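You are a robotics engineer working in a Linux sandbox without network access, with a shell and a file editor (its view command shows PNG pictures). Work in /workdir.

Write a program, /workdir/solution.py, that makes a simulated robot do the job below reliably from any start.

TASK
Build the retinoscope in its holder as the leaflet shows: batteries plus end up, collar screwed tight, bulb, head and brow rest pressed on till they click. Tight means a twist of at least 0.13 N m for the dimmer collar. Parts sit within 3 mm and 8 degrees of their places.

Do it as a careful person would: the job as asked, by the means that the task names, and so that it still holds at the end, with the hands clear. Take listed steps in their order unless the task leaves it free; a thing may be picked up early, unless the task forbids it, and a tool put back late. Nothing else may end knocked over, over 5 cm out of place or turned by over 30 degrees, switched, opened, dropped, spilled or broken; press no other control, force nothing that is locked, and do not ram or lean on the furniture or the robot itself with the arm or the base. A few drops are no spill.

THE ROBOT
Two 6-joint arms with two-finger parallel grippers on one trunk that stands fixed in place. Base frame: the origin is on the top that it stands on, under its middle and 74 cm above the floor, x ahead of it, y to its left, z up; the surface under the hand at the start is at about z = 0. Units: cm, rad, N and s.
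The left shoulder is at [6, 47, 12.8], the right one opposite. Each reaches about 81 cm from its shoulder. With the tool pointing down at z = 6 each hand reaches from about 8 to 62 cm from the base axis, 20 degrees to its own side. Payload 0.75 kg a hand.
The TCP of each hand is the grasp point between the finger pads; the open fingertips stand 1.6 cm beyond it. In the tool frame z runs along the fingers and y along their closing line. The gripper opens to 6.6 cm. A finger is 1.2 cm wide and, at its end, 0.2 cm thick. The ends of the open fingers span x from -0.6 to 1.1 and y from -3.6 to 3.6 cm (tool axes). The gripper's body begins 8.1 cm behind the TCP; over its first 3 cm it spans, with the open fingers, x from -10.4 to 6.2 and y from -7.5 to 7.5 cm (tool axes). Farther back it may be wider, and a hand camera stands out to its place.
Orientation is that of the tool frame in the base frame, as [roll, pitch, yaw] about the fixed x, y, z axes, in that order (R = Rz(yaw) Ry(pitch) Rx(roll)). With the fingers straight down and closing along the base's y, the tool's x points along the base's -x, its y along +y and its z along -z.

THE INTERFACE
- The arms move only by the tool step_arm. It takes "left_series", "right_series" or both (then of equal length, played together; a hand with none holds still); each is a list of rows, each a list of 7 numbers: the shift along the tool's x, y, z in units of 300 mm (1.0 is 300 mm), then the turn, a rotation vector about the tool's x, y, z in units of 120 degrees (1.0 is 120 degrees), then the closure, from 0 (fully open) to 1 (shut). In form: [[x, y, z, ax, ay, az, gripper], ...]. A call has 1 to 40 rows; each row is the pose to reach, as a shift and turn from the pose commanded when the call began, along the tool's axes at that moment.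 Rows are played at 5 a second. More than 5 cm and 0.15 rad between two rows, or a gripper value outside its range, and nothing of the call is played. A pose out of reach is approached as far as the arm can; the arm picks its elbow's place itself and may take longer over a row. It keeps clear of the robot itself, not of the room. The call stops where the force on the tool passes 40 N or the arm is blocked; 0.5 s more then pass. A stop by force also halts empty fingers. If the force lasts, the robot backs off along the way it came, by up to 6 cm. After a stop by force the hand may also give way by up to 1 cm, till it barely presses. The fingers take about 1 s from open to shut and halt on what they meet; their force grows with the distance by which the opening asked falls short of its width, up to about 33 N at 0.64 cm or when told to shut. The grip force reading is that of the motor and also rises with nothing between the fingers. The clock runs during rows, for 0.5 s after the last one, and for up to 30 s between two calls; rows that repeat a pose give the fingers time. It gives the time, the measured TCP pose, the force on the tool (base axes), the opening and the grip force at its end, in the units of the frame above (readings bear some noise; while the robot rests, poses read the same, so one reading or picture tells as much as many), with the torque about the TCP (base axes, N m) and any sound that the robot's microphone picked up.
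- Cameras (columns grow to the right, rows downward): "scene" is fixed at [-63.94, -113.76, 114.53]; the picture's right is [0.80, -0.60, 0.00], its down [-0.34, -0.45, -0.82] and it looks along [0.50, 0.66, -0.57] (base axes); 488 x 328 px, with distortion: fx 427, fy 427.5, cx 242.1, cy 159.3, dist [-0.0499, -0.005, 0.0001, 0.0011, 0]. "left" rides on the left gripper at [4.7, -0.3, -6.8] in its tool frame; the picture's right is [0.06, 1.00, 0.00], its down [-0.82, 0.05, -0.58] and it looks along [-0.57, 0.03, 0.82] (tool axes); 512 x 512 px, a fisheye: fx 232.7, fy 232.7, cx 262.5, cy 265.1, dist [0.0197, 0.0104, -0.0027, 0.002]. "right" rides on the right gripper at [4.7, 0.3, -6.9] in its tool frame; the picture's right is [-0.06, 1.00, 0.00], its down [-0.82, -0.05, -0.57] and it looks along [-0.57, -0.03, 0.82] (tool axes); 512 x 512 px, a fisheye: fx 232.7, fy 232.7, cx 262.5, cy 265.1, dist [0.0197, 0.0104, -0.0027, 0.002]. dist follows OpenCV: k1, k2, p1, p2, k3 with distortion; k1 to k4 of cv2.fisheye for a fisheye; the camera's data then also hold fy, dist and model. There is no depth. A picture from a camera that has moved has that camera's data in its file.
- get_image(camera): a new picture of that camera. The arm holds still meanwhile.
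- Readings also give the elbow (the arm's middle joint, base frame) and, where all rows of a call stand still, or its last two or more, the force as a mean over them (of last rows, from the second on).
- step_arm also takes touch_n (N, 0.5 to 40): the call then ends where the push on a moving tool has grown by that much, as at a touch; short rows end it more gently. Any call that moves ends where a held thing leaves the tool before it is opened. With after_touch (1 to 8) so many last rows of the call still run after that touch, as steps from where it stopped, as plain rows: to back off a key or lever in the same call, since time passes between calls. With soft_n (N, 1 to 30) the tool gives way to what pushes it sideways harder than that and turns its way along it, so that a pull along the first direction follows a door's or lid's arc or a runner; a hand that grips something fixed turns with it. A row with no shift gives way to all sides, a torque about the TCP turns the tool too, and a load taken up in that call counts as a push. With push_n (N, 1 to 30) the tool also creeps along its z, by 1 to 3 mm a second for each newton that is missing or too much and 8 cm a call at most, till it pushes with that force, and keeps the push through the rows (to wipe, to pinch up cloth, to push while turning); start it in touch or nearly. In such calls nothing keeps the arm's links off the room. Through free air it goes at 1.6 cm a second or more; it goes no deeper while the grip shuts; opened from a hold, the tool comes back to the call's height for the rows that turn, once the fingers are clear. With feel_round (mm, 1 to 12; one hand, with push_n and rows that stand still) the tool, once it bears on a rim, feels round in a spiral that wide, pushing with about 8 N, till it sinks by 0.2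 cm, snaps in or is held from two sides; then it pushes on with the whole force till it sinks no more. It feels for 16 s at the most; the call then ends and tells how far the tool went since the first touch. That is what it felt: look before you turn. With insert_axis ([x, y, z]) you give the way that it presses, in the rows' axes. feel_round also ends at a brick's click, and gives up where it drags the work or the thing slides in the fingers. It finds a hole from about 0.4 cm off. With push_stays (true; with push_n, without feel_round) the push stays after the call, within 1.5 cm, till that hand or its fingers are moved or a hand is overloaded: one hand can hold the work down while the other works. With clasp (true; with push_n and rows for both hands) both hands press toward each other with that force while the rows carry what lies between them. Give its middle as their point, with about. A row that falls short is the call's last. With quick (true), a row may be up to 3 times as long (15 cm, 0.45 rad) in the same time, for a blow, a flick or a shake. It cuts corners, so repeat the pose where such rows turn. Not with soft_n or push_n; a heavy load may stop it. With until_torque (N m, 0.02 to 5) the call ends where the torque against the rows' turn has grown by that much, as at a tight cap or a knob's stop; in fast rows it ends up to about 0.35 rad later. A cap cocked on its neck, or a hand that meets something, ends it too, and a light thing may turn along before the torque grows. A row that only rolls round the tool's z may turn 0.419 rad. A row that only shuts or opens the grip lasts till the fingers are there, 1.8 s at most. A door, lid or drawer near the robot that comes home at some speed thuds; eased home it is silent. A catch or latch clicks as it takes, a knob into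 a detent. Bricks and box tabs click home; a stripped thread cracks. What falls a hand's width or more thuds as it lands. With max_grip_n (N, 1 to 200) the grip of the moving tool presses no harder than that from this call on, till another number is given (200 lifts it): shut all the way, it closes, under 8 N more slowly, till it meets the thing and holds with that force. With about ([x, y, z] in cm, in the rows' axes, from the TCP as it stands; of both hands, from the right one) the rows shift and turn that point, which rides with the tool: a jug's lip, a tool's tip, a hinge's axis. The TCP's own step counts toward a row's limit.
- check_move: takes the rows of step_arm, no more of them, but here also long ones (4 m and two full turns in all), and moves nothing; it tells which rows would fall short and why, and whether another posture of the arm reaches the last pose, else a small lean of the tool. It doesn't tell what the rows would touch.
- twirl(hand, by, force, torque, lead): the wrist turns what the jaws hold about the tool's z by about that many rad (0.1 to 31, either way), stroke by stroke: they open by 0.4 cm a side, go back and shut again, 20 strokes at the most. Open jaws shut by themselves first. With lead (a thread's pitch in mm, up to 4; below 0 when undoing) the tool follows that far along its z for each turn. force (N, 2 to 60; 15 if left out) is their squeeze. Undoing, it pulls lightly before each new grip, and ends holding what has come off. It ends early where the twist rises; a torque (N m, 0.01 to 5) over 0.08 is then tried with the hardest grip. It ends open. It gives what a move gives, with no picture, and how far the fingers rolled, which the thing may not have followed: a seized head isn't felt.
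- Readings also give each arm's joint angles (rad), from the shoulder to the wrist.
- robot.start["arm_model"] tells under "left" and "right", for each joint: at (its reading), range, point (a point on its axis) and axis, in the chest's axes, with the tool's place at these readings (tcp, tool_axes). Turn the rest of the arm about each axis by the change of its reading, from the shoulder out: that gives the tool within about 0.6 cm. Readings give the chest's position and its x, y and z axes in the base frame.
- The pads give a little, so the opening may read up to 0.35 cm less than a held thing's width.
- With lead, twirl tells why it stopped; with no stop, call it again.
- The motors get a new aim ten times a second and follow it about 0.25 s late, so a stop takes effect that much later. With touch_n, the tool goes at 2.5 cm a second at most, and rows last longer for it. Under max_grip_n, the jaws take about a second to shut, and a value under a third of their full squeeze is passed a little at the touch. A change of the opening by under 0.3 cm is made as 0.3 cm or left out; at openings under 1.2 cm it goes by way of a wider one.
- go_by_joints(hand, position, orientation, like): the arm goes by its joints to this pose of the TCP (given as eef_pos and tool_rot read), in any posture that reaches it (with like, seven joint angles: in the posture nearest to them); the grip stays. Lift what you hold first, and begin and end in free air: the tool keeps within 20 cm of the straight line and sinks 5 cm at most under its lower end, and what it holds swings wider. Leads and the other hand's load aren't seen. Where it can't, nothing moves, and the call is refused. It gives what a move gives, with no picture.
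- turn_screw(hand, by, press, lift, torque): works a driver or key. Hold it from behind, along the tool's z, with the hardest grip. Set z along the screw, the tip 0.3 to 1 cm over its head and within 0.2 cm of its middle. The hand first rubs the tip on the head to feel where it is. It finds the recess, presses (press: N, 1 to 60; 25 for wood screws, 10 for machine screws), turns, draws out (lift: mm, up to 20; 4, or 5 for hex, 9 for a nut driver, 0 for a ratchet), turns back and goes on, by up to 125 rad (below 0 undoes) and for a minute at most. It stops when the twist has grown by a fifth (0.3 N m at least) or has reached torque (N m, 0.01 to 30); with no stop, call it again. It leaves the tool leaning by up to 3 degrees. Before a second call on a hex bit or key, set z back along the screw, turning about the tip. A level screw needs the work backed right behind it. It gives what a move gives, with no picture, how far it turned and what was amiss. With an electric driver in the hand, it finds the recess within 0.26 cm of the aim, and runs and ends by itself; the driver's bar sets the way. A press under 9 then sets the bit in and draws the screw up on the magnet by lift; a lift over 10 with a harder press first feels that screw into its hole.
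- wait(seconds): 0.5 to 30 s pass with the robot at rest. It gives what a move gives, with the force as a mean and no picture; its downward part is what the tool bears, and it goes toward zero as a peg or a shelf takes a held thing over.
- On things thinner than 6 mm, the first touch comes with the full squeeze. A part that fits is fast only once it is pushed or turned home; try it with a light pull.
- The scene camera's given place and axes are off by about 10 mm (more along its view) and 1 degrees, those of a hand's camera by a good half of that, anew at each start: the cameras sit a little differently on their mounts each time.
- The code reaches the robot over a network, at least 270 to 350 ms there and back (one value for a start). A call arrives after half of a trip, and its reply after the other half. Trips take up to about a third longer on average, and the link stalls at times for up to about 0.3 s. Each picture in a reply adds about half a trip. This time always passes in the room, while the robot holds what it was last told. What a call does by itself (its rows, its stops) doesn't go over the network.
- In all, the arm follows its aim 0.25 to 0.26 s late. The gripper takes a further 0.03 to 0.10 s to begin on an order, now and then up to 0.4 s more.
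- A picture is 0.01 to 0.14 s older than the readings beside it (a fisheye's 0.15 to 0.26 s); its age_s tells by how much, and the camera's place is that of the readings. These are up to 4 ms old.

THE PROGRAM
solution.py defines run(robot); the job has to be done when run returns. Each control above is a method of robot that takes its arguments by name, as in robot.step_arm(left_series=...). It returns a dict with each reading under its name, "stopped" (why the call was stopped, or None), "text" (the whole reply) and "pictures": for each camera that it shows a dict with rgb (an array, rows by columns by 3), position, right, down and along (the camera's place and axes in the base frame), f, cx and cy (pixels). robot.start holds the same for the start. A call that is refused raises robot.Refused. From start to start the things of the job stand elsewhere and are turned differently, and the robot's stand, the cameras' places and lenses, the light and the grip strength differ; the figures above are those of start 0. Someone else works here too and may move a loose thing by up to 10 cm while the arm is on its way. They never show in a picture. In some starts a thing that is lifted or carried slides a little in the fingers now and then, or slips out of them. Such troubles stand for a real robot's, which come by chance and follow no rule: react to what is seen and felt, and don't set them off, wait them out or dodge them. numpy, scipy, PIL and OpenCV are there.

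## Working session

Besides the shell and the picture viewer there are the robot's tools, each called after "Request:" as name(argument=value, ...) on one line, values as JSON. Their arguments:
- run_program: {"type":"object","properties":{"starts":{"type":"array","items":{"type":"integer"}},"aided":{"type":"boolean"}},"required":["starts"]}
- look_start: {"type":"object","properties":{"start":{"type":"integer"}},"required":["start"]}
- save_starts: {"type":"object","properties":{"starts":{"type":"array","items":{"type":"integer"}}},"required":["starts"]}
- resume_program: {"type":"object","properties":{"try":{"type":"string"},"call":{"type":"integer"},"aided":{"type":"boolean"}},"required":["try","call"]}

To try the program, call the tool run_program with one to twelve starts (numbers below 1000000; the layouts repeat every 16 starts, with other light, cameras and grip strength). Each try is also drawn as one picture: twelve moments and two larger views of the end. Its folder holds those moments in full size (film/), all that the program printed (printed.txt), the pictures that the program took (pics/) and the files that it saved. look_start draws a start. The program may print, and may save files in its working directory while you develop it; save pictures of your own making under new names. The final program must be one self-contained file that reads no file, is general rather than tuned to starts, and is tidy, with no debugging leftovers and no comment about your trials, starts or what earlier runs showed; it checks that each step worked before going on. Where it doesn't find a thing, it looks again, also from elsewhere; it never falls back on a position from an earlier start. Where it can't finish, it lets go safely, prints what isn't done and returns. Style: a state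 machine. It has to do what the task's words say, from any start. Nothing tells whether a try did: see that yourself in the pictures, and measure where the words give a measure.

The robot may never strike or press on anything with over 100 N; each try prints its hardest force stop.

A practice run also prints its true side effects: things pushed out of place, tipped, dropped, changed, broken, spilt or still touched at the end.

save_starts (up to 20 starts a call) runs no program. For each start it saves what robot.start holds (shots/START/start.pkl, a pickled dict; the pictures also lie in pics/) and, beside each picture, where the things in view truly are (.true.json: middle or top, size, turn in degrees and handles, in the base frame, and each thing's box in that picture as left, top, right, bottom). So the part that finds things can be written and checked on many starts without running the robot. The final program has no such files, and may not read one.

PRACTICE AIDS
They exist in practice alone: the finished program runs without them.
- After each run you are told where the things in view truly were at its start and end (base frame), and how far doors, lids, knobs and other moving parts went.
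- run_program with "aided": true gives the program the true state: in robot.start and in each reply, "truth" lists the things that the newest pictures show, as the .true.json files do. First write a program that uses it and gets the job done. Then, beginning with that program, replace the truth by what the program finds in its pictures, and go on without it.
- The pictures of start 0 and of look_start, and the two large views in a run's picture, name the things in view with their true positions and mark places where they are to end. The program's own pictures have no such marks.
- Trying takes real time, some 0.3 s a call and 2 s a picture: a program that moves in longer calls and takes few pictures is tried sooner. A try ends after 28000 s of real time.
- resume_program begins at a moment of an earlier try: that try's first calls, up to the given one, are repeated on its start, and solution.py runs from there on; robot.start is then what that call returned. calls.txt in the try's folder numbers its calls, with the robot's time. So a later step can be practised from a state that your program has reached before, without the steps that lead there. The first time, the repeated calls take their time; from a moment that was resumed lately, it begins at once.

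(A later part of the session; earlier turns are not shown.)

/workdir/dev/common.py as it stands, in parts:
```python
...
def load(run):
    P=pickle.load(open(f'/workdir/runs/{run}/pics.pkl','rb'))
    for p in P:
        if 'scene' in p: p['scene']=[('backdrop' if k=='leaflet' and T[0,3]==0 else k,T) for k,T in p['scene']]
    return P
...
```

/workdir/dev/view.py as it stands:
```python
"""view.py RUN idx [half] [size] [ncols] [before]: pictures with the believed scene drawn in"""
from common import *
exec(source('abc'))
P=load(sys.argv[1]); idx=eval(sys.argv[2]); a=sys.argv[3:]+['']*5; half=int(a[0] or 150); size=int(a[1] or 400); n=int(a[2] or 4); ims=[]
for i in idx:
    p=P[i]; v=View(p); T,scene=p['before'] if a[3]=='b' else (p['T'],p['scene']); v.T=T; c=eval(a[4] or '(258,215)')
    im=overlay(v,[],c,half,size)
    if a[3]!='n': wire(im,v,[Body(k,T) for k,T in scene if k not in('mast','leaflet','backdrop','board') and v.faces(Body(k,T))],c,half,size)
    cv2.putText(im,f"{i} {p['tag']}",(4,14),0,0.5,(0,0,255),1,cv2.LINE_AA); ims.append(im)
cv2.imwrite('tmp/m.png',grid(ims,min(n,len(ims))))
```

View /workdir/runs/028_start8/film.png

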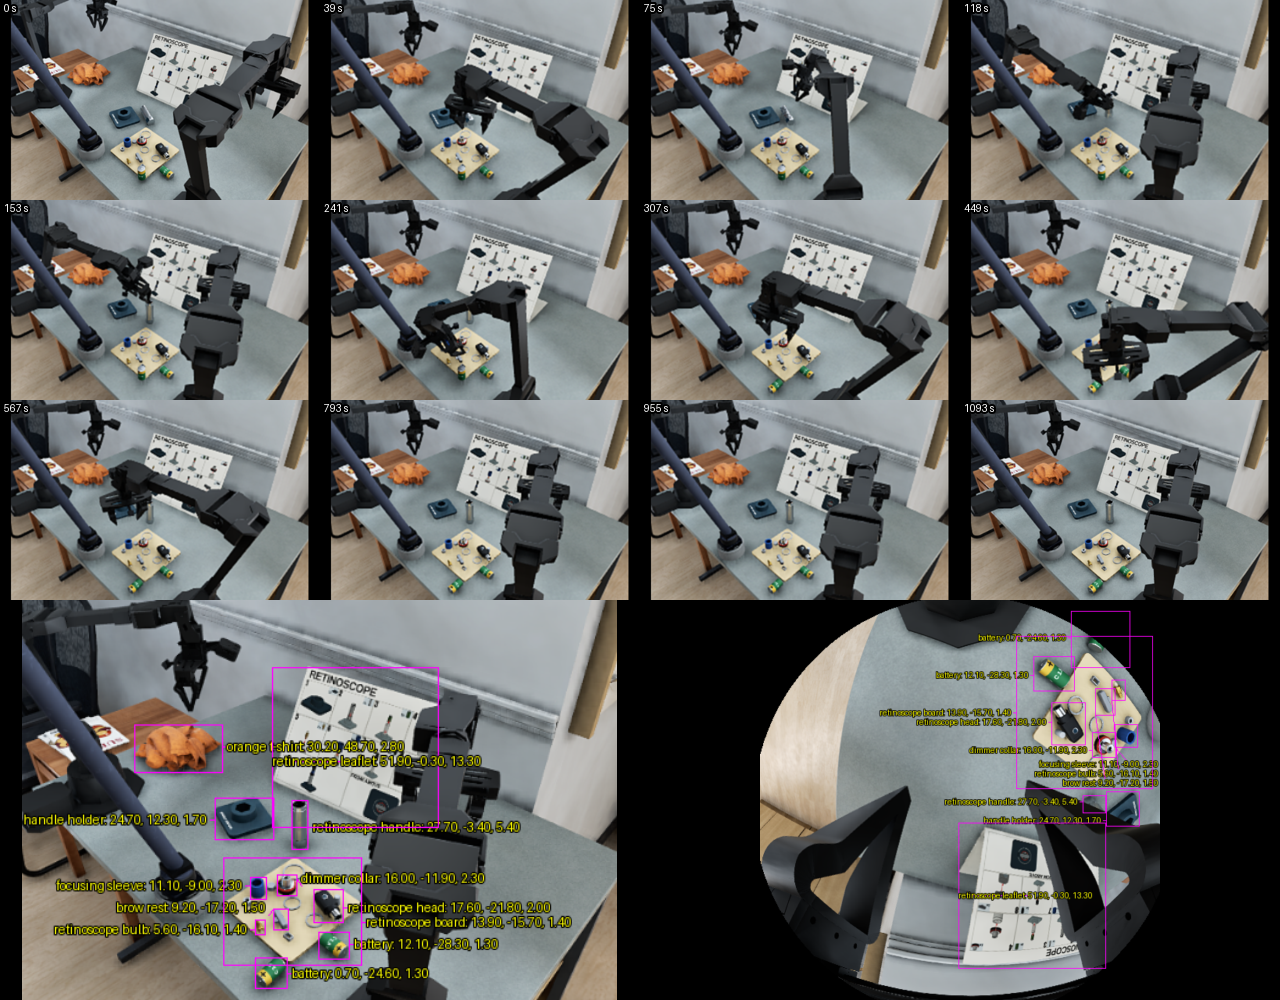

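```bash
cd /workdir && sed -n 1,80p runs/028_start8/printed.txt | cut -c1-230
```

```text
== search handle t0 call 0
  marks [13.8 -14.8 1.4] y-89 [20.9 6.7 1.7] y-108 gauge [-0.72  0.02 -0.02]
  parts sleeve [10.8 -8.1 2.3] t0 0.51 | battery [11.9 -28.5 1.3] t90 0.41 | battery [4.5 -23.7 3.3] t0 0.45 | head [17.6 -20.8 2.2] t91 0.59 | collar [15.8 -10.9 2.3] t0 0.34 | handle [28.2 -0.3 1.6] t90 0.33 | bulb [5.5 -15.3 1.
== locate handle t50 call 24
  #8 r arm 0.07/0.1 marks [0.54 0.41] w6.59
  #9 r arm 0.17/0.5 marks [0.58 0.42] w6.59
  found 0.40 0.17 handle [28.2 -0.3 1.4] y-169 t92 /y156 t90 err [0.15 0.19 -0.17]
  weak head 4 0.19
== pick handle t75 call 28
  leg l -113/46->177/-44 w3.2 c1.8 stage t0 [28 -3]
  #10 l arm 0.21/0.9 marks [0.47 0.01] w4.50
     refit 0.24/0.7 0.27 handle [28.4 -0.3 1.4] y-164 t92 /y156 t90 err [0.32 0.17 -0.17]
  weak head 3 0.15
     approach [-0.05 0.03 -0.02] 0.2
     glide [-0.06 -0.05 0.17] 0.3 F[-6 8 3]
== carry handle t108 call 41
  #11 l arm 0.06/0.1 marks [0.70 0.01] w3.15
     mv 0.30/6.6 sup 44 0.32 handle [28.4 -0.5 5.0] y100 t85 /y137 t90 err [0.23 -0.05 -0.37]
  leg l -113/46->177/-38 w3.3 c0.9 stage t0 [28 -3]
  #12 l arm 0.10/0.3 marks [0.31 0.01] w3.15
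     mv 0.11/0.5 sup 50 0.36 handle [27.7 -3.0 8.4] y0 t0 /y-2 t4 err [0.64 0.00 -0.25]
     height 3.03 rise 0.00
== set_down handle t118 call 44
     approach [0.03 0.03 0.14] 0.3
     glide [0.15 -0.16 -0.08] 0.8 F[0 -6 5]
== locate handle t136 call 54
  #13 l arm 0.05/0.1 marks [0.52 0.01] w6.55
  #14 l arm 0.06/0.2 marks [0.54 0.02] w6.55
  not found handle [28.0 -3.0 5.4] y0 t0 /y-2 t0 err [1.02 0.38 0.02]
!! SETBACK handle: not where it was
== search handle t153 call 59
  #15 l arm 0.06/0.2 marks [0.57 0.01] w6.55
  #16 l arm 0.06/0.2 marks [0.52 0.02] w6.55
  #17 l arm 0.05/0.1 marks [0.50 0.02] w6.55
  #18 r arm 0.07/0.2 marks [0.56 0.03] w6.59
  #19 r arm 0.07/0.1 marks [0.59 0.02] w6.59
  #20 r arm 0.10/0.1 marks [0.62 0.02] w6.59
  #21 r arm 0.05/0.2 marks [0.55 0.05] w6.59
  #22 r arm 0.10/0.2 marks [0.54 0.01] w6.59
  marks [13.8 -14.8 1.4] y-89 [24.2 12.4 1.7] y-107 gauge [-0.54  0.06 -0.02]
  parts sleeve [10.9 -8.1 2.3] t0 0.45 | battery [11.9 -28.4 1.3] t89 0.44 | battery [4.5 -23.6 3.3] t0 0.45 | head [17.6 -20.8 2.2] t91 0.54 | collar [15.8 -10.9 2.3] t0 0.36 | bulb [5.5 -15.3 1.4] t89 0.48 | brow rest [9.4 -16.4
== locate handle t197 call 76
  #23 r arm 0.08/0.1 marks [0.00 0.00] w6.59
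  #24 r arm 0.14/0.1 marks [0.57 0.47] w6.59
  found 0.46 0.12 handle [13.7 -17.5 1.7] y-105 t92 /y-2 t0 err [-13.51 -14.15 -3.71]
== pick handle t230 call 80
  leg r 163/-31->-10/60 w3.2 c4.0 stage t0 [28 -3]
  #25 r arm 0.05/0.2 marks [0.63 0.40] w4.50
     refit 0.20/0.4 0.19 handle [13.8 -17.6 1.7] y-105 t92 /y-2 t0 err [-13.39 -14.28 -3.71]
     approach [0.03 -0.00 0.01] 0.1
     glide [-0.12 -0.01 0.04] 0.3 F[-1 1 4]
!! SETBACK handle: not held as it should be
== recover handle t256 call 90
== search handle t264 call 94
  #26 l arm 0.14/0.2 marks [0.17 0.47] w6.55
  #27 l arm 0.12/0.2 marks [0.22 0.45] w6.55
  #28 l arm 0.06/0.1 marks [0.18 0.43] w6.55
  #29 r arm 0.14/0.2 marks [0.30 0.52] w6.57
  #30 r arm 0.12/0.1 marks [0.19 0.50] w6.57
  #31 r arm 0.46/0.7 marks [0.42 0.09] w6.57
  #32 r arm 0.29/0.6 marks [0.42 0.00] w6.57
  #33 r arm 0.13/0.3 marks [0.49 0.17] w6.57
  parts battery [0.6 -24.3 1.3] t90 0.51 | head [17.4 -21.2 2.1] t91 0.39 | bulb [5.4 -15.6 1.4] t89 0.46 | brow rest [9.0 -16.7 1.5] t90 0.50 | sleeve [10.8 -8.7 2.5] t13 0.23 | battery [12.1 -27.8 1.3] t90 0.33 | collar [15.7 -1
== locate handle t311 call 113
  #34 r arm 0.16/0.6 marks [0.48 0.32] w6.57
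      ~338  right hand out of reach, approached as far as the arm can: row 4 (row 4: the arm would meet the robot's body; short by 0.8 cm and 0.14 rad)
!! SETBACK handle: the right hand did not get to its place
== recover handle t338 call 116
== search handle t344 call 119
  #35 l arm 0.10/0.1 marks [0.13 0.52] w6.55
  #36 l arm 0.20/0.4 marks [0.29 0.36] w6.55
  #37 l arm 0.04/0.2 marks [0.50 0.24] w6.55
  #38 r arm 0.14/0.3 marks [0.59 0.27] w6.57
  #39 r arm 0.08/0.2 marks [0.45 0.46] w6.57
  #40 r arm 0.03/0.2 marks [0.57 0.32] w6.57
  #41 r arm 0.11/0.2 marks [0.54 0.00] w6.57
  parts sleeve [10.8 -8.5 2.3] t0 0.43 | battery [0.5 -24.3 1.3] t90 0.45 | battery [12.0 -27.8 1.3] t90 0.40 | head [17.4 -21.3 2.1] t92 0.41 | bulb [5.4 -15.7 1.4] t90 0.46 | brow rest [9.0 -16.7 1.5] t89 0.48 | collar [15.7 -11
== locate handle t384 call 135
      ~399  right hand out of reach, approached as far as the arm can: row 12 (row 12: the arm would meet the robot's body; short by 0.6 cm and 0.052 rad)
!! SETBACK handle: the right hand did not get to its place
```

```bash
cd /workdir && python3 - <<'E'
import pickle
P=pickle.load(open('runs/028_start8/pics.pkl','rb'))
last={}
for i,p in enumerate(P[:60]):
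    for o in p['truth'] or []:
        if any(k in o['name'] for k in ('holder','board','handle','sleeve')) or o['name']=='battery' and o['centre'][0]<7:
            c=tuple(round(x,1) for x in o['centre'])+(round(o['yaw']),)
            l=last.get(o['name'])
            if l is None or max(abs(a-b) for a,b in zip(c[:3],l[:3]))>0.15:
                print(i,p['tag'],p['hand'],'%.0f'%p['clock'],o['name'],c); last[o['name']]=c
E
```

```text
0 search handle left 7 handle holder (21.6, 6.7, 1.7, -109)
0 search handle left 7 retinoscope handle (28.8, -0.5, 1.6, 156)
0 search handle left 7 battery (4.8, -23.4, 3.3, -180)
0 search handle left 7 focusing sleeve (11.3, -8.0, 2.3, -11)
0 search handle left 7 retinoscope board (14.2, -14.7, 1.4, -90)
10 pick handle left 92 handle holder (24.7, 12.3, 1.7, -108)
11 carry handle left 108 retinoscope handle (28.9, -0.5, 5.4, 137)
12 carry handle left 118 retinoscope handle (27.8, -3.0, 8.7, -2)
13 locate handle left 144 retinoscope handle (27.7, -3.4, 5.4, -2)
26 search handle left 274 battery (0.7, -24.6, 1.3, 93)
26 search handle left 274 focusing sleeve (11.1, -9.0, 2.3, -11)
26 search handle left 274 retinoscope board (13.9, -15.7, 1.4, -90)
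```

```bash
cd /workdir && export OMP_NUM_THREADS=1 && python3 dev/view.py 028_start8 "13,14,15,18,23,24" 220 430 3 a && cat src/ca_find.py
```

```text
# ---------------------------------------------------------------- finding things

# How a thing can rest, as turns about its x and y.
RESTS = {'board': [(0, 0)], 'holder': [(0, 0)], 'handle': [(0, 0), (0, 90), (180, 0)],
         'battery': [(0, 0), (90, 0), (180, 0)], 'sleeve': [(0, 0), (90, 0)],
         'collar': [(0, 0), (120, 0), (180, 0)], 'bulb': [(0, 0), (90, 0)],
         'head': [(0, 0), (92, 0), (-90, 0), (0, 90), (0, -90), (180, 0)], 'brow rest': [(0, 0), (90, 0), (-90, 0), (180, 0)]}
FOLDS = {'handle': 6, 'head': 1, 'brow rest': 1, 'board': 1, 'holder': 1}
TELLING = np.float32([0.65 if name in METALS else 1 for name in COLOURS])[:, None]
UPENDED = pose([0, 0, 3], about(EX, 180))      # the sleeve is alike at both ends
GRID = 0.5
SPOTS = np.mgrid[-5:50:GRID, -38:38:GRID].transpose(1, 2, 0)


def spread(poses, points):
    return points @ np.swapaxes(poses[..., :3, :3], -1, -2) + poses[..., None, :3, 3]


def attitudes(kind):
    return [about(EX, rx) @ about(EY, ry) for rx, ry in RESTS[kind]]


def twins(kind, T, steps=24, keyed=True):
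    """The poses in which the part looks as it does at T; unless keyed, the handle counts as round."""
    count = FOLDS.get(kind, steps) if keyed or kind != 'handle' else steps
    poses = [T @ pose(R=about(EZ, 360 * k / count)) for k in range(count)]
    return np.array(poses + [P @ UPENDED for P in poses if kind == 'sleeve'])


def marks_of(scene):
    return [b for b in scene if b.kind in ('board', 'holder')]


def floor_at(points, marks):
    """The height of the table, the board or the holder's plate under the points."""
    floor = np.zeros(points.shape[:-1])
    for mark in marks:
        size = mark.solids[0].corners.max(0)
        over = (abs(carry(inv(mark.T), points)[..., :2]) < size[:2]).all(-1)
        floor = np.where(over, np.maximum(floor, size[2]), floor)
    return floor


def clearance(kind, poses, marks):
    """How far a thing at these poses is above what lies under it."""
    corners = spread(poses, Body(kind).corners[::2])
    return (corners[..., 2] - floor_at(corners, marks)).min(-1)


def laid_flat(kind, T, marks):
    """The pose next to T in which the thing rests flat on what is under it, if there is one."""
    ups = [P[2] for R in attitudes(kind) for P in twins(kind, pose(R=R), 72)[:, :3, :3]]
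    up = T[:3, :3] @ max(ups, key=lambda u: u @ T[2, :3])
    level = turned(T, swing(up, EZ), Body(kind, T).centre)
    height = clearance(kind, level, marks)
    return shifted(level, -height * EZ) if angle(up, EZ) < 9 and abs(height) < 0.4 else None


class Evidence:
    """At half size: what a view shows beyond the known scene, and which paints would explain it."""

    def __init__(self, view, scene):
        self.view, self.size = view, len(view.rgb) // 2
        pixels = 2.0 * np.mgrid[:self.size, :self.size].T + 0.5
        tone = tones(view.sample(view.rgb, pixels)).reshape(-1, 3)
        self.matches = np.array([match(tone, span, (0.15, 0.025, 0.03)) for span in SPANS])
        self.rays = view.rays(pixels).reshape(-1, 3)
        palm = Body('palm', view.tool, PALM[:1])
        self.depth, self.paint, _ = view.cast(self.rays, scene + view.blockers + [palm])
        hand = ((self.paint == PAINT['hand']) | ~view.inside(pixels, 10).ravel()).astype(np.uint8)
        self.depth[cv2.dilate(hand.reshape(self.size, -1), np.ones((7, 7), np.uint8)).ravel() > 0] = 0
        self.depth[self.paint == PAINT['room']] = 0
        self.weigh()

    def add(self, body):
        depth, paint, owner = self.view.cast(self.rays, [body])
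        front = (owner == 0) & (depth < self.depth + 0.3)
        self.depth[front], self.paint[front] = depth[front], paint[front]
        self.weigh()

    def weigh(self):
        every = np.arange(len(self.paint))
        steps = (0, 1, -1, self.size, -self.size)
        explained = np.max([self.matches[np.roll(self.paint, k), every] for k in steps], axis=0)
        self.gains = TELLING * self.matches - explained

    def lookup(self, points):
        """The pixel that shows each point, and whether nothing known hides it."""
        u, v = np.moveaxis(np.clip(self.view.project(points) / 2 + 0.25, 0, self.size - 1).astype(int), -1, 0)
        pixel = v * self.size + u
        return pixel, np.linalg.norm(points - self.view.centre, axis=-1) < self.depth[pixel] + 0.5


class Search:
    """Looks for one kind of thing in the evidence of several views."""

    def __init__(self, kind, evidence, scene):
        self.kind, self.evidence, self.scene = kind, evidence, scene
        self.marks = marks_of(scene)
        self.body, self.flat = Body(kind, pose()), kind in ('board', 'holder')
        self.rng = np.random.default_rng(1)
        triangles = np.concatenate([s.triangles for s in self.body.solids])
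        normals = np.concatenate([s.normals[s.faces] for s in self.body.solids])
        paints = np.concatenate([s.paints[s.faces] for s in self.body.solids])
        areas = np.linalg.norm(cross(triangles[:, 1] - triangles[:, 0], triangles[:, 2] - triangles[:, 0]), axis=1) / 2
        picks = self.rng.permutation(np.searchsorted(np.cumsum(areas), (np.arange(900) + 0.5) / 900 * areas.sum()))
        points = (self.rng.dirichlet(np.ones(3), 900)[:, :, None] * triangles[picks]).sum(1)
        outer = self.body.distance(points + 0.002 * normals[picks]) > 0
        self.points, self.normals, self.paints = points[outer], normals[picks][outer], paints[picks][outer]
        self.area = areas.sum() * outer.mean()

    def scores(self, poses, count=900):
        """The gain in explained pixels for each pose, and how many pixels it would cover."""
        points, normals, paints = self.points[:count], self.normals[:count], self.paints[:count]
        world, turned_normals = spread(poses, points), normals @ np.swapaxes(poses[:, :3, :3], 1, 2)
        total = np.zeros((2, len(poses)))
        for e in self.evidence:
            to = e.view.centre - world
            facing = np.einsum('...i,...i', to, turned_normals)
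            row, column = np.nonzero(facing > 0)
            pixel, seen = e.lookup(world[row, column])
            size = seen * facing[row, column] / np.maximum(np.linalg.norm(to[row, column], axis=-1), 12) ** 3
            total += [np.bincount(row, w, len(poses)) for w in (size * e.gains[paints[column], pixel], size)]
        return total * self.area / len(points) * self.evidence[0].view.f[0] ** 2

    def votes(self):
        """For each spot of the table, how much the air above it looks like this thing."""
        size = np.ptp(self.body.corners, axis=0)
        heights = [1.0] if self.flat else np.arange(0.4 * size.min(), min(size.max(), 6) + 0.8, 0.8)
        points = np.array([np.dstack([SPOTS, np.full(SPOTS.shape[:2], z)]) for z in heights])
        total, count = 0.0, 0.7
        for e in self.evidence:
            pixel, seen = e.lookup(points)
            total, count = total + seen * e.gains[np.unique(self.paints)].max(0)[pixel], count + seen
        blur = 0.25 * np.median(size) / GRID
        return np.max([cv2.GaussianBlur(level, (0, 0), blur) for level in total / count], axis=0)

    def settle(self, rotations, middles):
        """Poses with these rotations and middles, kept from sinking into the floor or floating far above it."""
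        poses = np.tile(np.eye(4), (len(rotations), 1, 1))
        poses[:, :3, :3], poses[:, :3, 3] = rotations, middles - rotations @ self.body.middle
        height = clearance(self.kind, poses, [] if self.flat else self.marks)
        poses[:, 2, 3] += (0 if self.flat else np.clip(height, -0.1, 0.5)) - height
        return poses

    def climb(self, poses, rounds, count, tilt=0.1):
        """Move each pose to a better one nearby, by random steps that get smaller."""
        for scale in np.geomspace(1, 0.2, rounds):
            noise = scale * self.rng.normal(size=(len(poses), 12, 6))
            noise[:, 0] = 0
            noise[:, 1:] *= self.rng.random((len(poses), 11, 6)) < 0.6
            turns = Rotation.from_rotvec((noise[..., 3:] * [tilt * (not self.flat), tilt * (not self.flat), 0.2]).reshape(-1, 3)).as_matrix()
            middles = spread(poses, self.body.middle[None]) + noise[..., :3] * (0.25 + 0.08 * self.body.radius)
            tries = self.settle(turns @ np.repeat(poses[:, :3, :3], 12, 0), middles.reshape(-1, 3))
            gains = self.scores(tries, count)[0].reshape(-1, 12)
            poses = tries[12 * np.arange(len(poses)) + gains.argmax(1)]
        return poses

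    def distinct(self, poses, limit, count):
        """The best poses, without near copies."""
        chosen = []
        for T in poses[np.argsort(-self.scores(poses, count)[0])]:
            if all(not self.alike(T, other) for other in chosen):
                chosen.append(T)
                if len(chosen) == limit:
                    break
        return np.array(chosen)

    def alike(self, A, B):
        columns = [0, 2] if FOLDS.get(self.kind) == 1 else [2]
        return (np.linalg.norm(carry(A, self.body.middle) - carry(B, self.body.middle)) < 0.3 * self.body.radius
                and (A[:3, columns] * B[:3, columns]).sum(0).min() > 0.94)

    def rough(self, near=None, radius=14.0):
        """For a few places, best first, the pose that the colours speak for most."""
        votes = self.votes()
        if near is not None:
            votes[np.linalg.norm(SPOTS - near[:2], axis=-1) > radius] = -1
        for _ in range(4):
            odds = np.exp((votes - votes.max()) / 0.1).ravel()
            spots = SPOTS.reshape(-1, 2)[self.rng.choice(len(odds), 1200, p=odds / odds.sum())]
            rests = np.array(attitudes(self.kind))[self.rng.integers(len(RESTS[self.kind]), size=len(spots))]
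            yaws = Rotation.from_rotvec(self.rng.uniform(0, 2 * np.pi, (len(spots), 1)) * EZ).as_matrix()
            poses = self.settle(yaws @ rests, np.c_[spots, np.full(len(spots), -9.0)])
            poses = self.climb(self.distinct(poses, 20, 70), 5, 120)
            T = self.distinct(self.climb(self.distinct(poses, 6, 300), 6, 350), 1, 900)[0]
            yield T
            votes[np.linalg.norm(SPOTS - carry(T, self.body.middle)[:2], axis=-1) < min(self.body.radius, 3)] = -1

    def rivals(self, T):
        """Poses at the place of T in each way of resting, and those that differ from them in details only."""
        middle, poses = carry(T, self.body.middle), [T]
        for R in attitudes(self.kind):
            yaws = range(0, 360, 20) if abs(R[2, 2]) < 0.9 or self.kind in FOLDS else [0]
            tries = self.settle(np.array([about(EZ, yaw) @ R for yaw in yaws]), middle * [1, 1, -1])
            poses += list(self.climb(self.distinct(tries, 2, 200), 5, 200, tilt=0.03))
        gains = self.scores(np.array(poses))[0]
        poses = self.distinct(np.array(poses)[gains >= gains.max() - 0.45 * abs(gains.max())], 7, 900)
        flips = {'head': [about(EZ, 180)], 'brow rest': [about(EZ, 180)], 'handle': [about(EY, 180)], 'bulb': [about(EY, 180)]}
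        poses = list(poses) + [turned(poses[0], poses[0][:3, :3] @ R @ poses[0][:3, :3].T, carry(poses[0], self.body.middle))
                               for R in flips.get(self.kind, [])]
        return self.distinct(np.array(poses), 9, 900)

    def sharpen(self, T):
        """Fit the edges from T on; where the thing then lies flat, lay it exactly so."""
        body, views = Body(self.kind, T), [e.view for e in self.evidence]
        views = sorted(views, key=lambda v: -Edges(v, body, self.scene + [body] + v.blockers).weights.sum())[:4]
        scene = self.scene + [body]
        groups = fit(views, [body], scene, [loose([body], 0.35, 7)], (6, 3, 2))
        level = laid_flat(self.kind, body.T, self.marks)
        if level is not None:
            free, body.T = body.T, level
            flat = fit(views, [body], scene, [loose([body], (0.2, 0.2, 0.04), (0.1, 0.1, 5))], (4, 3, 2))
            found, body.T, level = support(flat)[0], free, body.T
            if found > 0.93 * support(groups)[0]:
                groups, body.T = flat, level
        gain, pixels = self.scores(body.T[None])[:, 0]
        body.found, body.share = support(groups)
        body.fill, body.merit = gain / (pixels + 50), body.found * body.share + gain / 100
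        if self.kind == 'handle':
            body.merit += 0.15 * turn_foot(body, views, scene)
        return body

    def jostled(self, body):
        """Fit again from poses close by, since a fit may stick on a highlight or a shadow."""
        for k in range(40):
            if body.share > 0.45 - 0.003 * k:
                break
            T = shifted(turned(body.T, turn(self.rng.normal(0, 0.09, 3)), body.centre), self.rng.normal(0, 0.3, 3))
            body = max(body, self.sharpen(T), key=lambda b: b.merit)
        return body

    def best(self, near=None):
        self.tried = []
        for place in self.rough(near):
            self.tried += [self.sharpen(T) for T in self.rivals(place)]
            best = max(self.tried, key=lambda b: b.merit)
            if best.share > 0.36 and best.fill > 0.15:
                break
        return best if near is None else self.jostled(best)


class Patch:
    """The pixels of a view around the brow rest, to be compared with a shaded drawing of it."""

    def __init__(self, view, part, scene):
        scale = view.f[0] / np.linalg.norm(part.centre - view.centre)
        grid = np.mgrid[-3.6 * scale:3.6 * scale:0.5, -3.6 * scale:3.6 * scale:0.5].T + view.project(part.centre)
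        self.view, self.shape, self.rays = view, grid.shape[:2], view.rays(grid).reshape(-1, 3)
        self.depth, self.paint, _ = view.cast(self.rays, scene + view.blockers)
        around = Body('around', part.T, [Solid(softened(5.4, 2.9, 1.0, 1.0, -0.25, 2.65, 0.9), 'grey', spacing=9)])
        self.keep = (view.inside(grid) & (view.cast(self.rays, [around])[2] == 0).reshape(self.shape))[::2, ::2]
        self.seen = view.sample(view.rgb, grid)[::2, ::2][self.keep] + 5.0

    def misses(self, part):
        """What is left of each pixel's colour, once the light on each surface is chosen to fit."""
        depth, paint, owner = self.view.cast(self.rays, [part])
        own = (owner == 0) & (depth < self.depth + 0.1)
        points = self.view.centre + self.rays * np.where(own, depth, np.minimum(self.depth, 99))[:, None]
        normals = unit(cross(*np.gradient(points.reshape(*self.shape, 3), axis=(0, 1)))).reshape(-1, 3)
        local = abs(carry(inv(part.T), points) - [0, 0, 1.2])
        shade = np.exp(-np.linalg.norm(np.maximum(local - [1.9, 0.4, 0.4], 0), axis=1))[:, None]
        albedo = own * np.where(paint == PAINT['steel'], 1.3, 1)
        terms = [albedo[:, None] * np.c_[own, normals, normals[:, 2:] ** [2, 3]]]
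        ground = np.c_[shade ** [0, 1, 3], shade * unit(points - part.centre)[:, :2]]
        terms += [(~own & (self.paint == k))[:, None] * ground for k in np.unique(self.paint)]
        terms = cv2.GaussianBlur(np.float32(np.hstack(terms)).reshape(*self.shape, -1), (0, 0), 2.8)[::2, ::2][self.keep]
        weighted = terms * (150 / self.seen.mean(1, keepdims=True)) ** GAMMA
        light = np.linalg.solve(weighted.T @ terms + 0.01 * np.eye(terms.shape[1]), weighted.T @ (self.seen / 150) ** GAMMA)
        return (150 * np.maximum(terms @ light, 0) ** (1 / GAMMA) - self.seen) / 20


def find_tab(part, views, scene):
    """Of the eight poses of the brow rest with nearly one outline, take the one whose drawing is most like the views."""
    patches, steps = [Patch(view, part, scene) for view in views], np.diag([0.04] * 3 + [0.03] * 3)

    def misses(T):
        return np.vstack([patch.misses(Body(part.kind, T)) for patch in patches])

    def moved(T, d):
        return shifted(turned(T, turn(d[3:]), carry(T, 1.2 * EZ)), d[:3])

    def polished(T):
        miss = misses(T)
        weight = (1 + (miss ** 2).sum(1, keepdims=True)) ** -0.5
        J = np.array([((misses(moved(T, d)) - miss) * weight).ravel() for d in steps])
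        return moved(T, -1.5 * steps @ np.linalg.solve(J @ J.T + np.eye(6), J @ (miss * weight).ravel()))

    def cost(T):
        return np.log1p((misses(T) ** 2).sum(1)).sum() + 1500 * max(-clearance(part.kind, T, marks_of(scene)) - 0.15, 0)

    poses = [part.T @ turned(pose(), about(EZ, z) @ about(EX, x), 1.2 * EZ) for z in (0, 180) for x in (0, 90, 180, 270)]
    for count in (8, 6, 4, 2):
        poses = sorted(map(polished, poses[:count]), key=cost)
    flat = laid_flat(part.kind, poses[0], marks_of(scene))
    part.T = poses[0] if flat is None else flat


def turn_foot(handle, views, scene):
    """Turn the handle about its axis till the edges of its six-sided foot match the views; tells how clear that is."""
    foot, start, yaws = handle.solids[0], handle.T, np.arange(-30, 30, 2.0)
    ledge = (foot.points[:, 2] > 2.09) * np.where(np.hypot(*foot.points[:, :2].T) > 1.68, 1, -1)
    totals = np.zeros(len(yaws))
    for (k, yaw), view in itertools.product(enumerate(yaws), views):
        handle.T = start @ pose(R=about(EZ, yaw))
        front = (foot.normals @ carry(inv(handle.T), view.centre) > foot.offsets)[foot.sides].any(1)
        points = carry(handle.T, foot.points)
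        pixels = view.project(points)
        along = view.project(carry(handle.T, foot.points + foot.tangents * foot.lengths[:, None])) - pixels
        depth, _, owner = view.cast(view.rays(pixels), scene + view.blockers)
        seen = front & view.inside(pixels) & ((depth > np.linalg.norm(points - view.centre, axis=1) - 0.08) | (owner < 0))
        sides = view.sample(view.rgb, pixels + np.array([-0.9, 0.9])[:, None, None] * unit(along)[:, ::-1] * [1, -1])
        contrast = np.linalg.norm(sides[0] - sides[1], axis=1)
        totals[k] += (seen * (1 + ledge) * np.linalg.norm(along, axis=1)) @ (contrast / (contrast + 15) - 0.3)
    totals = (np.roll(totals, 1) + 2 * totals + np.roll(totals, -1)) / 4
    before, best, after = totals[np.arange(-1, 2) + totals.argmax() - len(yaws) * (totals.argmax() > 0)]
    handle.T = start @ pose(R=about(EZ, yaws[totals.argmax()] + (after - before) / (2 * best - before - after + 1e-9)))
    return best - np.median(totals)


def label_side(holder, views):
    """How much brighter the holder's plate is along its front, where the label belongs, than along its back."""
    strip = np.mgrid[-3:3:0.1, 3.7:4.8:0.1, 1.05:1.06].reshape(3, -1).T
    total = 0.0
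    for view in views:
        light = []
        for side in (-1, 1):
            points = carry(holder.T, strip * [1, side, 1])
            pixels = view.project(points)
            seen = view.inside(pixels) & (view.cast(view.rays(pixels), [holder] + view.blockers)[1] == PAINT['teal'])
            if seen.mean() > 0.6:
                grey = view.sample(view.rgb, pixels[seen][None])[0].min(-1)
                light.append(np.log(np.percentile(grey, 90) / np.percentile(grey, 20)))
        total += np.clip(light[0] - light[1], -0.5, 0.5) if len(light) == 2 else 0
    return total


def find_leaflet(views):
    """The leaflet's stand, from the outline along which the table's colour ends at its foot."""
    bare, count = 0.0, 0.5
    for evidence in (Evidence(view, []) for view in views):
        pixel, seen = evidence.lookup(np.dstack([SPOTS, 0 * SPOTS[..., 0]]))
        bare, count = bare + seen * (evidence.matches[PAINT['table']][pixel] - 0.5), count + seen
    band = np.mgrid[-2.75:3:0.5, -24.5:25:1.0].reshape(2, -1).T
    signs = np.where((band[:, 0] > 0) & (abs(band[:, 1]) < 21), -1, 1)
    places, best = np.mgrid[36:50:GRID, -14:14.1:1.0].reshape(2, -1).T, (-np.inf,)
    for yaw in np.arange(-27, 28, 1.5):
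        cells = np.round((places[:, None] + band @ about(EZ, yaw)[:2, :2].T - SPOTS[0, 0]) / GRID).astype(int)
        totals = np.pad(bare / count, ((0, 40), (0, 40)))[cells[..., 0], cells[..., 1]] @ signs
        best = max(best, (totals.max(), yaw, *places[totals.argmax()]))
    return Body('leaflet', pose([*best[2:], 0], about(EZ, best[1])))
```

View /workdir/tmp/m.png

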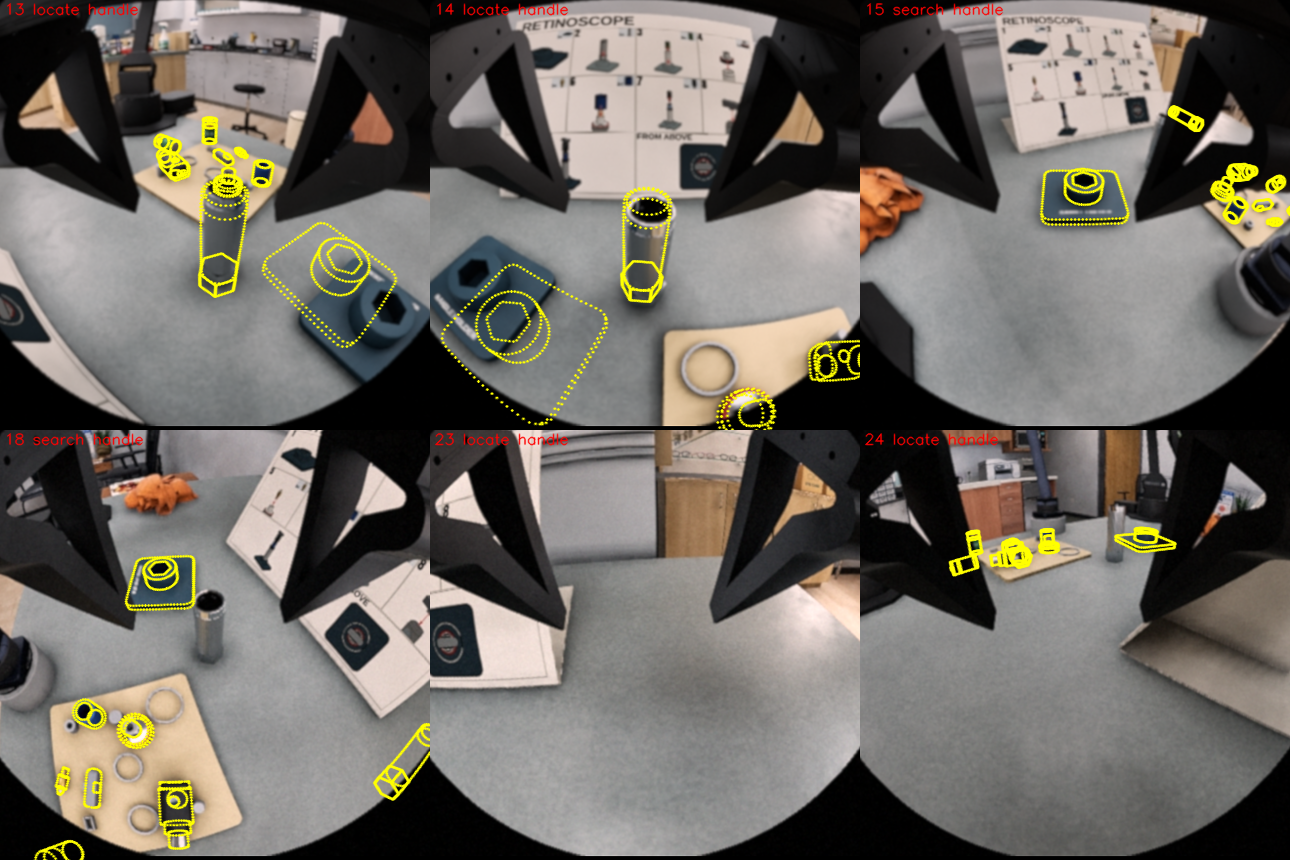

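```bash
cd /workdir && f=runs/028_start11/printed.txt; n=$(grep -n "== locate brow" $f | head -1 | cut -d: -f1); sed -n "$n,+100p" $f | cut -c1-170
```

```text
== locate brow rest t1050 call 440
  #73 r arm 0.14/0.2 marks [0.57 0.59] w6.59
  #74 r arm 0.08/0.0 marks [0.50 0.42] w6.59
  found 0.37 0.37 brow rest [12.5 -23.6 1.4] y31 t103 /y31 t109 err [-0.02 0.07 -0.01]
== pick brow rest t1070 call 446
  leg r 121/-11->-120/-24 w4.4 c1.6 stage t89 [10 17]
  #75 r arm 0.11/0.2 marks [0.56 0.00] w5.69
     refit 0.11/0.5 0.55 brow rest [12.5 -23.5 1.4] y31 t103 /y31 t109 err [-0.04 0.17 -0.00]
     approach [0.01 0.01 -0.03] 0.2
     glide [0.03 -0.03 -0.07] 0.3 F[-1 1 4]
== carry brow rest t1104 call 458
  #76 r arm 0.13/0.2 marks [0.55 0.00] w4.10
     mv 0.14/1.2 sup 27 0.54 brow rest [12.4 -23.6 5.7] y30 t105 /y31 t109 err [-0.12 0.10 0.09]
  #77 r arm 0.09/0.1 marks [0.42 0.25] w4.10
     mv 0.12/0.2 sup 22 0.44 brow rest [10.3 18.3 3.8] y150 t91 /y150 t95 err [-0.04 0.09 0.02]
     mv 0.00/0.0 sup 0 0.00 head [21.5 9.4 17.6] y-60 t0 /y-58 t0 err [-0.02 -0.01 0.02]
     height 3.81 rise 0.00
== set_down brow rest t1113 call 461
     approach [-0.08 -0.04 0.41] 0.2
     glide [-0.10 0.18 0.23] 0.6 F[0 -7 4]
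== locate brow rest t1132 call 471
  #78 l arm 0.09/0.1 marks [0.53 0.30] w6.60
  #79 l arm 0.13/0.2 marks [0.00 0.44] w6.60
  found 0.41 0.60 brow rest [10.0 18.1 0.7] y-29 t90 /y150 t90 err [-0.04 0.10 0.03]
== pick brow rest t1160 call 478
  leg l 60/-45->29/45 w4.4 c3.3 final
  #80 l arm 0.09/0.4 marks [0.32 0.36] w5.69
     refit 0.15/0.1 0.39 brow rest [10.0 18.2 0.7] y-29 t90 /y150 t90 err [-0.05 0.25 0.03]
     approach [0.03 0.00 -0.00] 0.1
     glide [-0.08 -0.01 0.06] 0.2 F[-2 5 4]
== carry brow rest t1196 call 491
  #81 l arm 0.10/0.1 marks [0.47 0.33] w4.10
     mv 2.05/24.0 sup 14 0.28 brow rest [9.4 17.5 3.1] y-30 t114 /y150 t90 err [-0.40 -0.57 -1.83]
  leg l 59/-44->150/-20 w4.2 c0.3 stage t89 [11 18]
  #82 l arm 0.11/0.2 marks [0.13 0.29] w4.10
     mv 0.33/5.4 sup 15 0.31 brow rest [10.1 17.7 3.4] y59 t85 /y-121 t65 err [-0.00 0.17 -2.06]
     mv 0.04/0.1 sup 0 0.00 head [21.5 9.4 17.6] y-60 t0 /y-58 t0 err [-0.04 -0.02 -0.01]
     height 3.37 rise -0.03
  leg l 149/-21->30/63 w4.2 c4.0 final
  #83 l arm 0.13/0.1 marks [0.00 0.00] w4.10
     mv 0.21/8.0 sup 24 0.48 brow rest [21.4 9.0 23.9] y-60 t8 /y120 t20 err [1.65 1.20 -0.13]
     mv 0.34/1.1 sup 43 0.47 head [21.7 9.6 17.4] y-59 t1 /y-58 t0 err [0.13 0.24 -0.15]
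     height 23.23 rise -0.18
  leg l 29/63->30/55 w4.2 c3.1 final
== insert brow rest t1228 call 499
     approach [-0.07 0.08 0.33] 0.6
     glide [0.02 0.03 0.05] 0.2 F[-0 -1 4]
  #84 l arm 0.09/0.1 marks [0.00 0.61] w4.10
     mv 1.41/12.1 sup 19 0.38 brow rest [21.9 9.8 22.5] y-59 t12 /y120 t12 err [1.76 1.33 1.00]
     mv 0.30/1.0 sup 41 0.42 head [21.6 9.6 17.5] y-59 t1 /y-58 t0 err [0.11 0.23 -0.10]
     height 21.72 rise -0.12
== withdraw brow rest t1256 call 516
== carry brow rest t1261 call 518
  #85 l arm 0.02/0.1 marks [0.00 0.68] w4.10
     mv 1.53/25.7 sup 25 0.52 brow rest [21.3 9.4 22.1] y-59 t13 /y120 t12 err [1.17 0.95 -0.33]
  leg l 30/56->150/-20 w4.2 c0.3 stage t89 [11 18]
  #86 l arm 0.09/0.1 marks [0.18 0.28] w4.10
     mv 0.94/1.9 sup 17 0.36 brow rest [10.0 18.0 2.9] y59 t88 /y-120 t63 err [-0.21 0.14 -2.25]
     mv 0.01/0.0 sup 0 0.00 head [21.5 9.4 17.6] y-59 t0 /y-58 t0 err [-0.02 -0.01 0.01]
     height 2.91 rise -0.01
  leg l 150/-20->150/-22 w4.2 c0.3 stage t89 [11 18]
  #87 l arm 0.07/0.2 marks [0.27 0.35] w4.10
     mv 0.09/0.3 sup 17 0.35 brow rest [10.0 17.9 3.7] y59 t90 /y-120 t65 err [-0.06 0.13 -2.25]
     mv 0.02/0.0 sup 0 0.00 head [21.5 9.4 17.6] y-59 t0 /y-58 t0 err [-0.03 -0.01 0.01]
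     height 3.74 rise -0.01
== set_down brow rest t1280 call 524
     approach [-0.03 0.02 -0.03] 0.6
     glide [0.01 -0.05 -0.08] 0.1 F[-0 -1 5]
== locate brow rest t1298 call 534
  #88 l arm 0.22/0.1 marks [0.00 0.44] w6.59
  #89 l arm 0.05/0.2 marks [0.52 0.34] w6.59
  found 0.42 0.54 brow rest [9.5 18.6 0.7] y-114 t90 /y-115 t90 err [-0.17 0.20 0.03]
== pick brow rest t1315 call 540
  leg l 155/-45->-149/45 w4.4 c2.8 final
  #90 l arm 0.07/0.2 marks [0.27 0.32] w5.69
     refit 0.08/0.5 0.43 brow rest [9.4 18.6 0.7] y-113 t90 /y-115 t90 err [-0.23 0.25 0.03]
     approach [0.05 -0.05 0.03] 0.2
     glide [-0.03 0.02 0.02] 0.3 F[-2 -1 4]
== carry brow rest t1356 call 557
  #91 l arm 0.08/0.1 marks [0.42 0.30] w4.10
     mv 2.25/24.1 sup 15 0.31 brow rest [10.4 18.4 2.9] y-113 t114 /y-114 t90 err [0.69 -0.14 -2.02]
  leg l 156/-45->-149/69 w4.2 c2.8 final
  #92 l arm 0.13/0.2 marks [0.50 0.00] w4.10
     mv 0.21/0.9 sup 17 0.34 brow rest [21.8 9.3 23.6] y-59 t1 /y-59 t24 err [-1.77 -0.82 -0.00]
     mv 0.16/0.5 sup 28 0.41 head [21.4 9.5 17.5] y-59 t0 /y-58 t0 err [-0.10 0.10 -0.06]
     height 22.76 rise -0.08
== insert brow rest t1366 call 560
     approach [-0.02 0.03 -0.07] 0.3
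     glide [-0.05 -0.03 0.09] 0.2 F[0 0 3]
  #93 l arm 0.12/0.1 marks [0.50 0.00] w4.10
     mv 0.14/0.4 sup 11 0.31 brow rest [21.5 9.6 21.2] y-59 t0 /y-59 t25 err [-1.74 -0.90 0.02]
     mv 0.35/1.1 sup 23 0.41 head [21.2 9.2 17.4] y-59 t1 /y-58 t0 err [-0.31 -0.13 -0.13]
     height 20.44 rise -0.15
      ~1383 {'max_grip_n': 200} heard: thud
== check brow rest t1386 call 571
  #94 l arm 0.07/0.1 marks [0.52 0.36] w6.59
  #95 l arm 0.04/0.1 marks [0.45 0.42] w6.59
  mounted 0.15 z21.90 aside 0.51 brow rest [21.6 9.9 22.9] y-59 t1 /y152 t90 err [-12.92 -0.31 22.19]
!! SETBACK brow rest: not in its place
== pick brow rest t1398 call 576
  leg l -149/-1->-149/0 w4.4 c0.7 final
```

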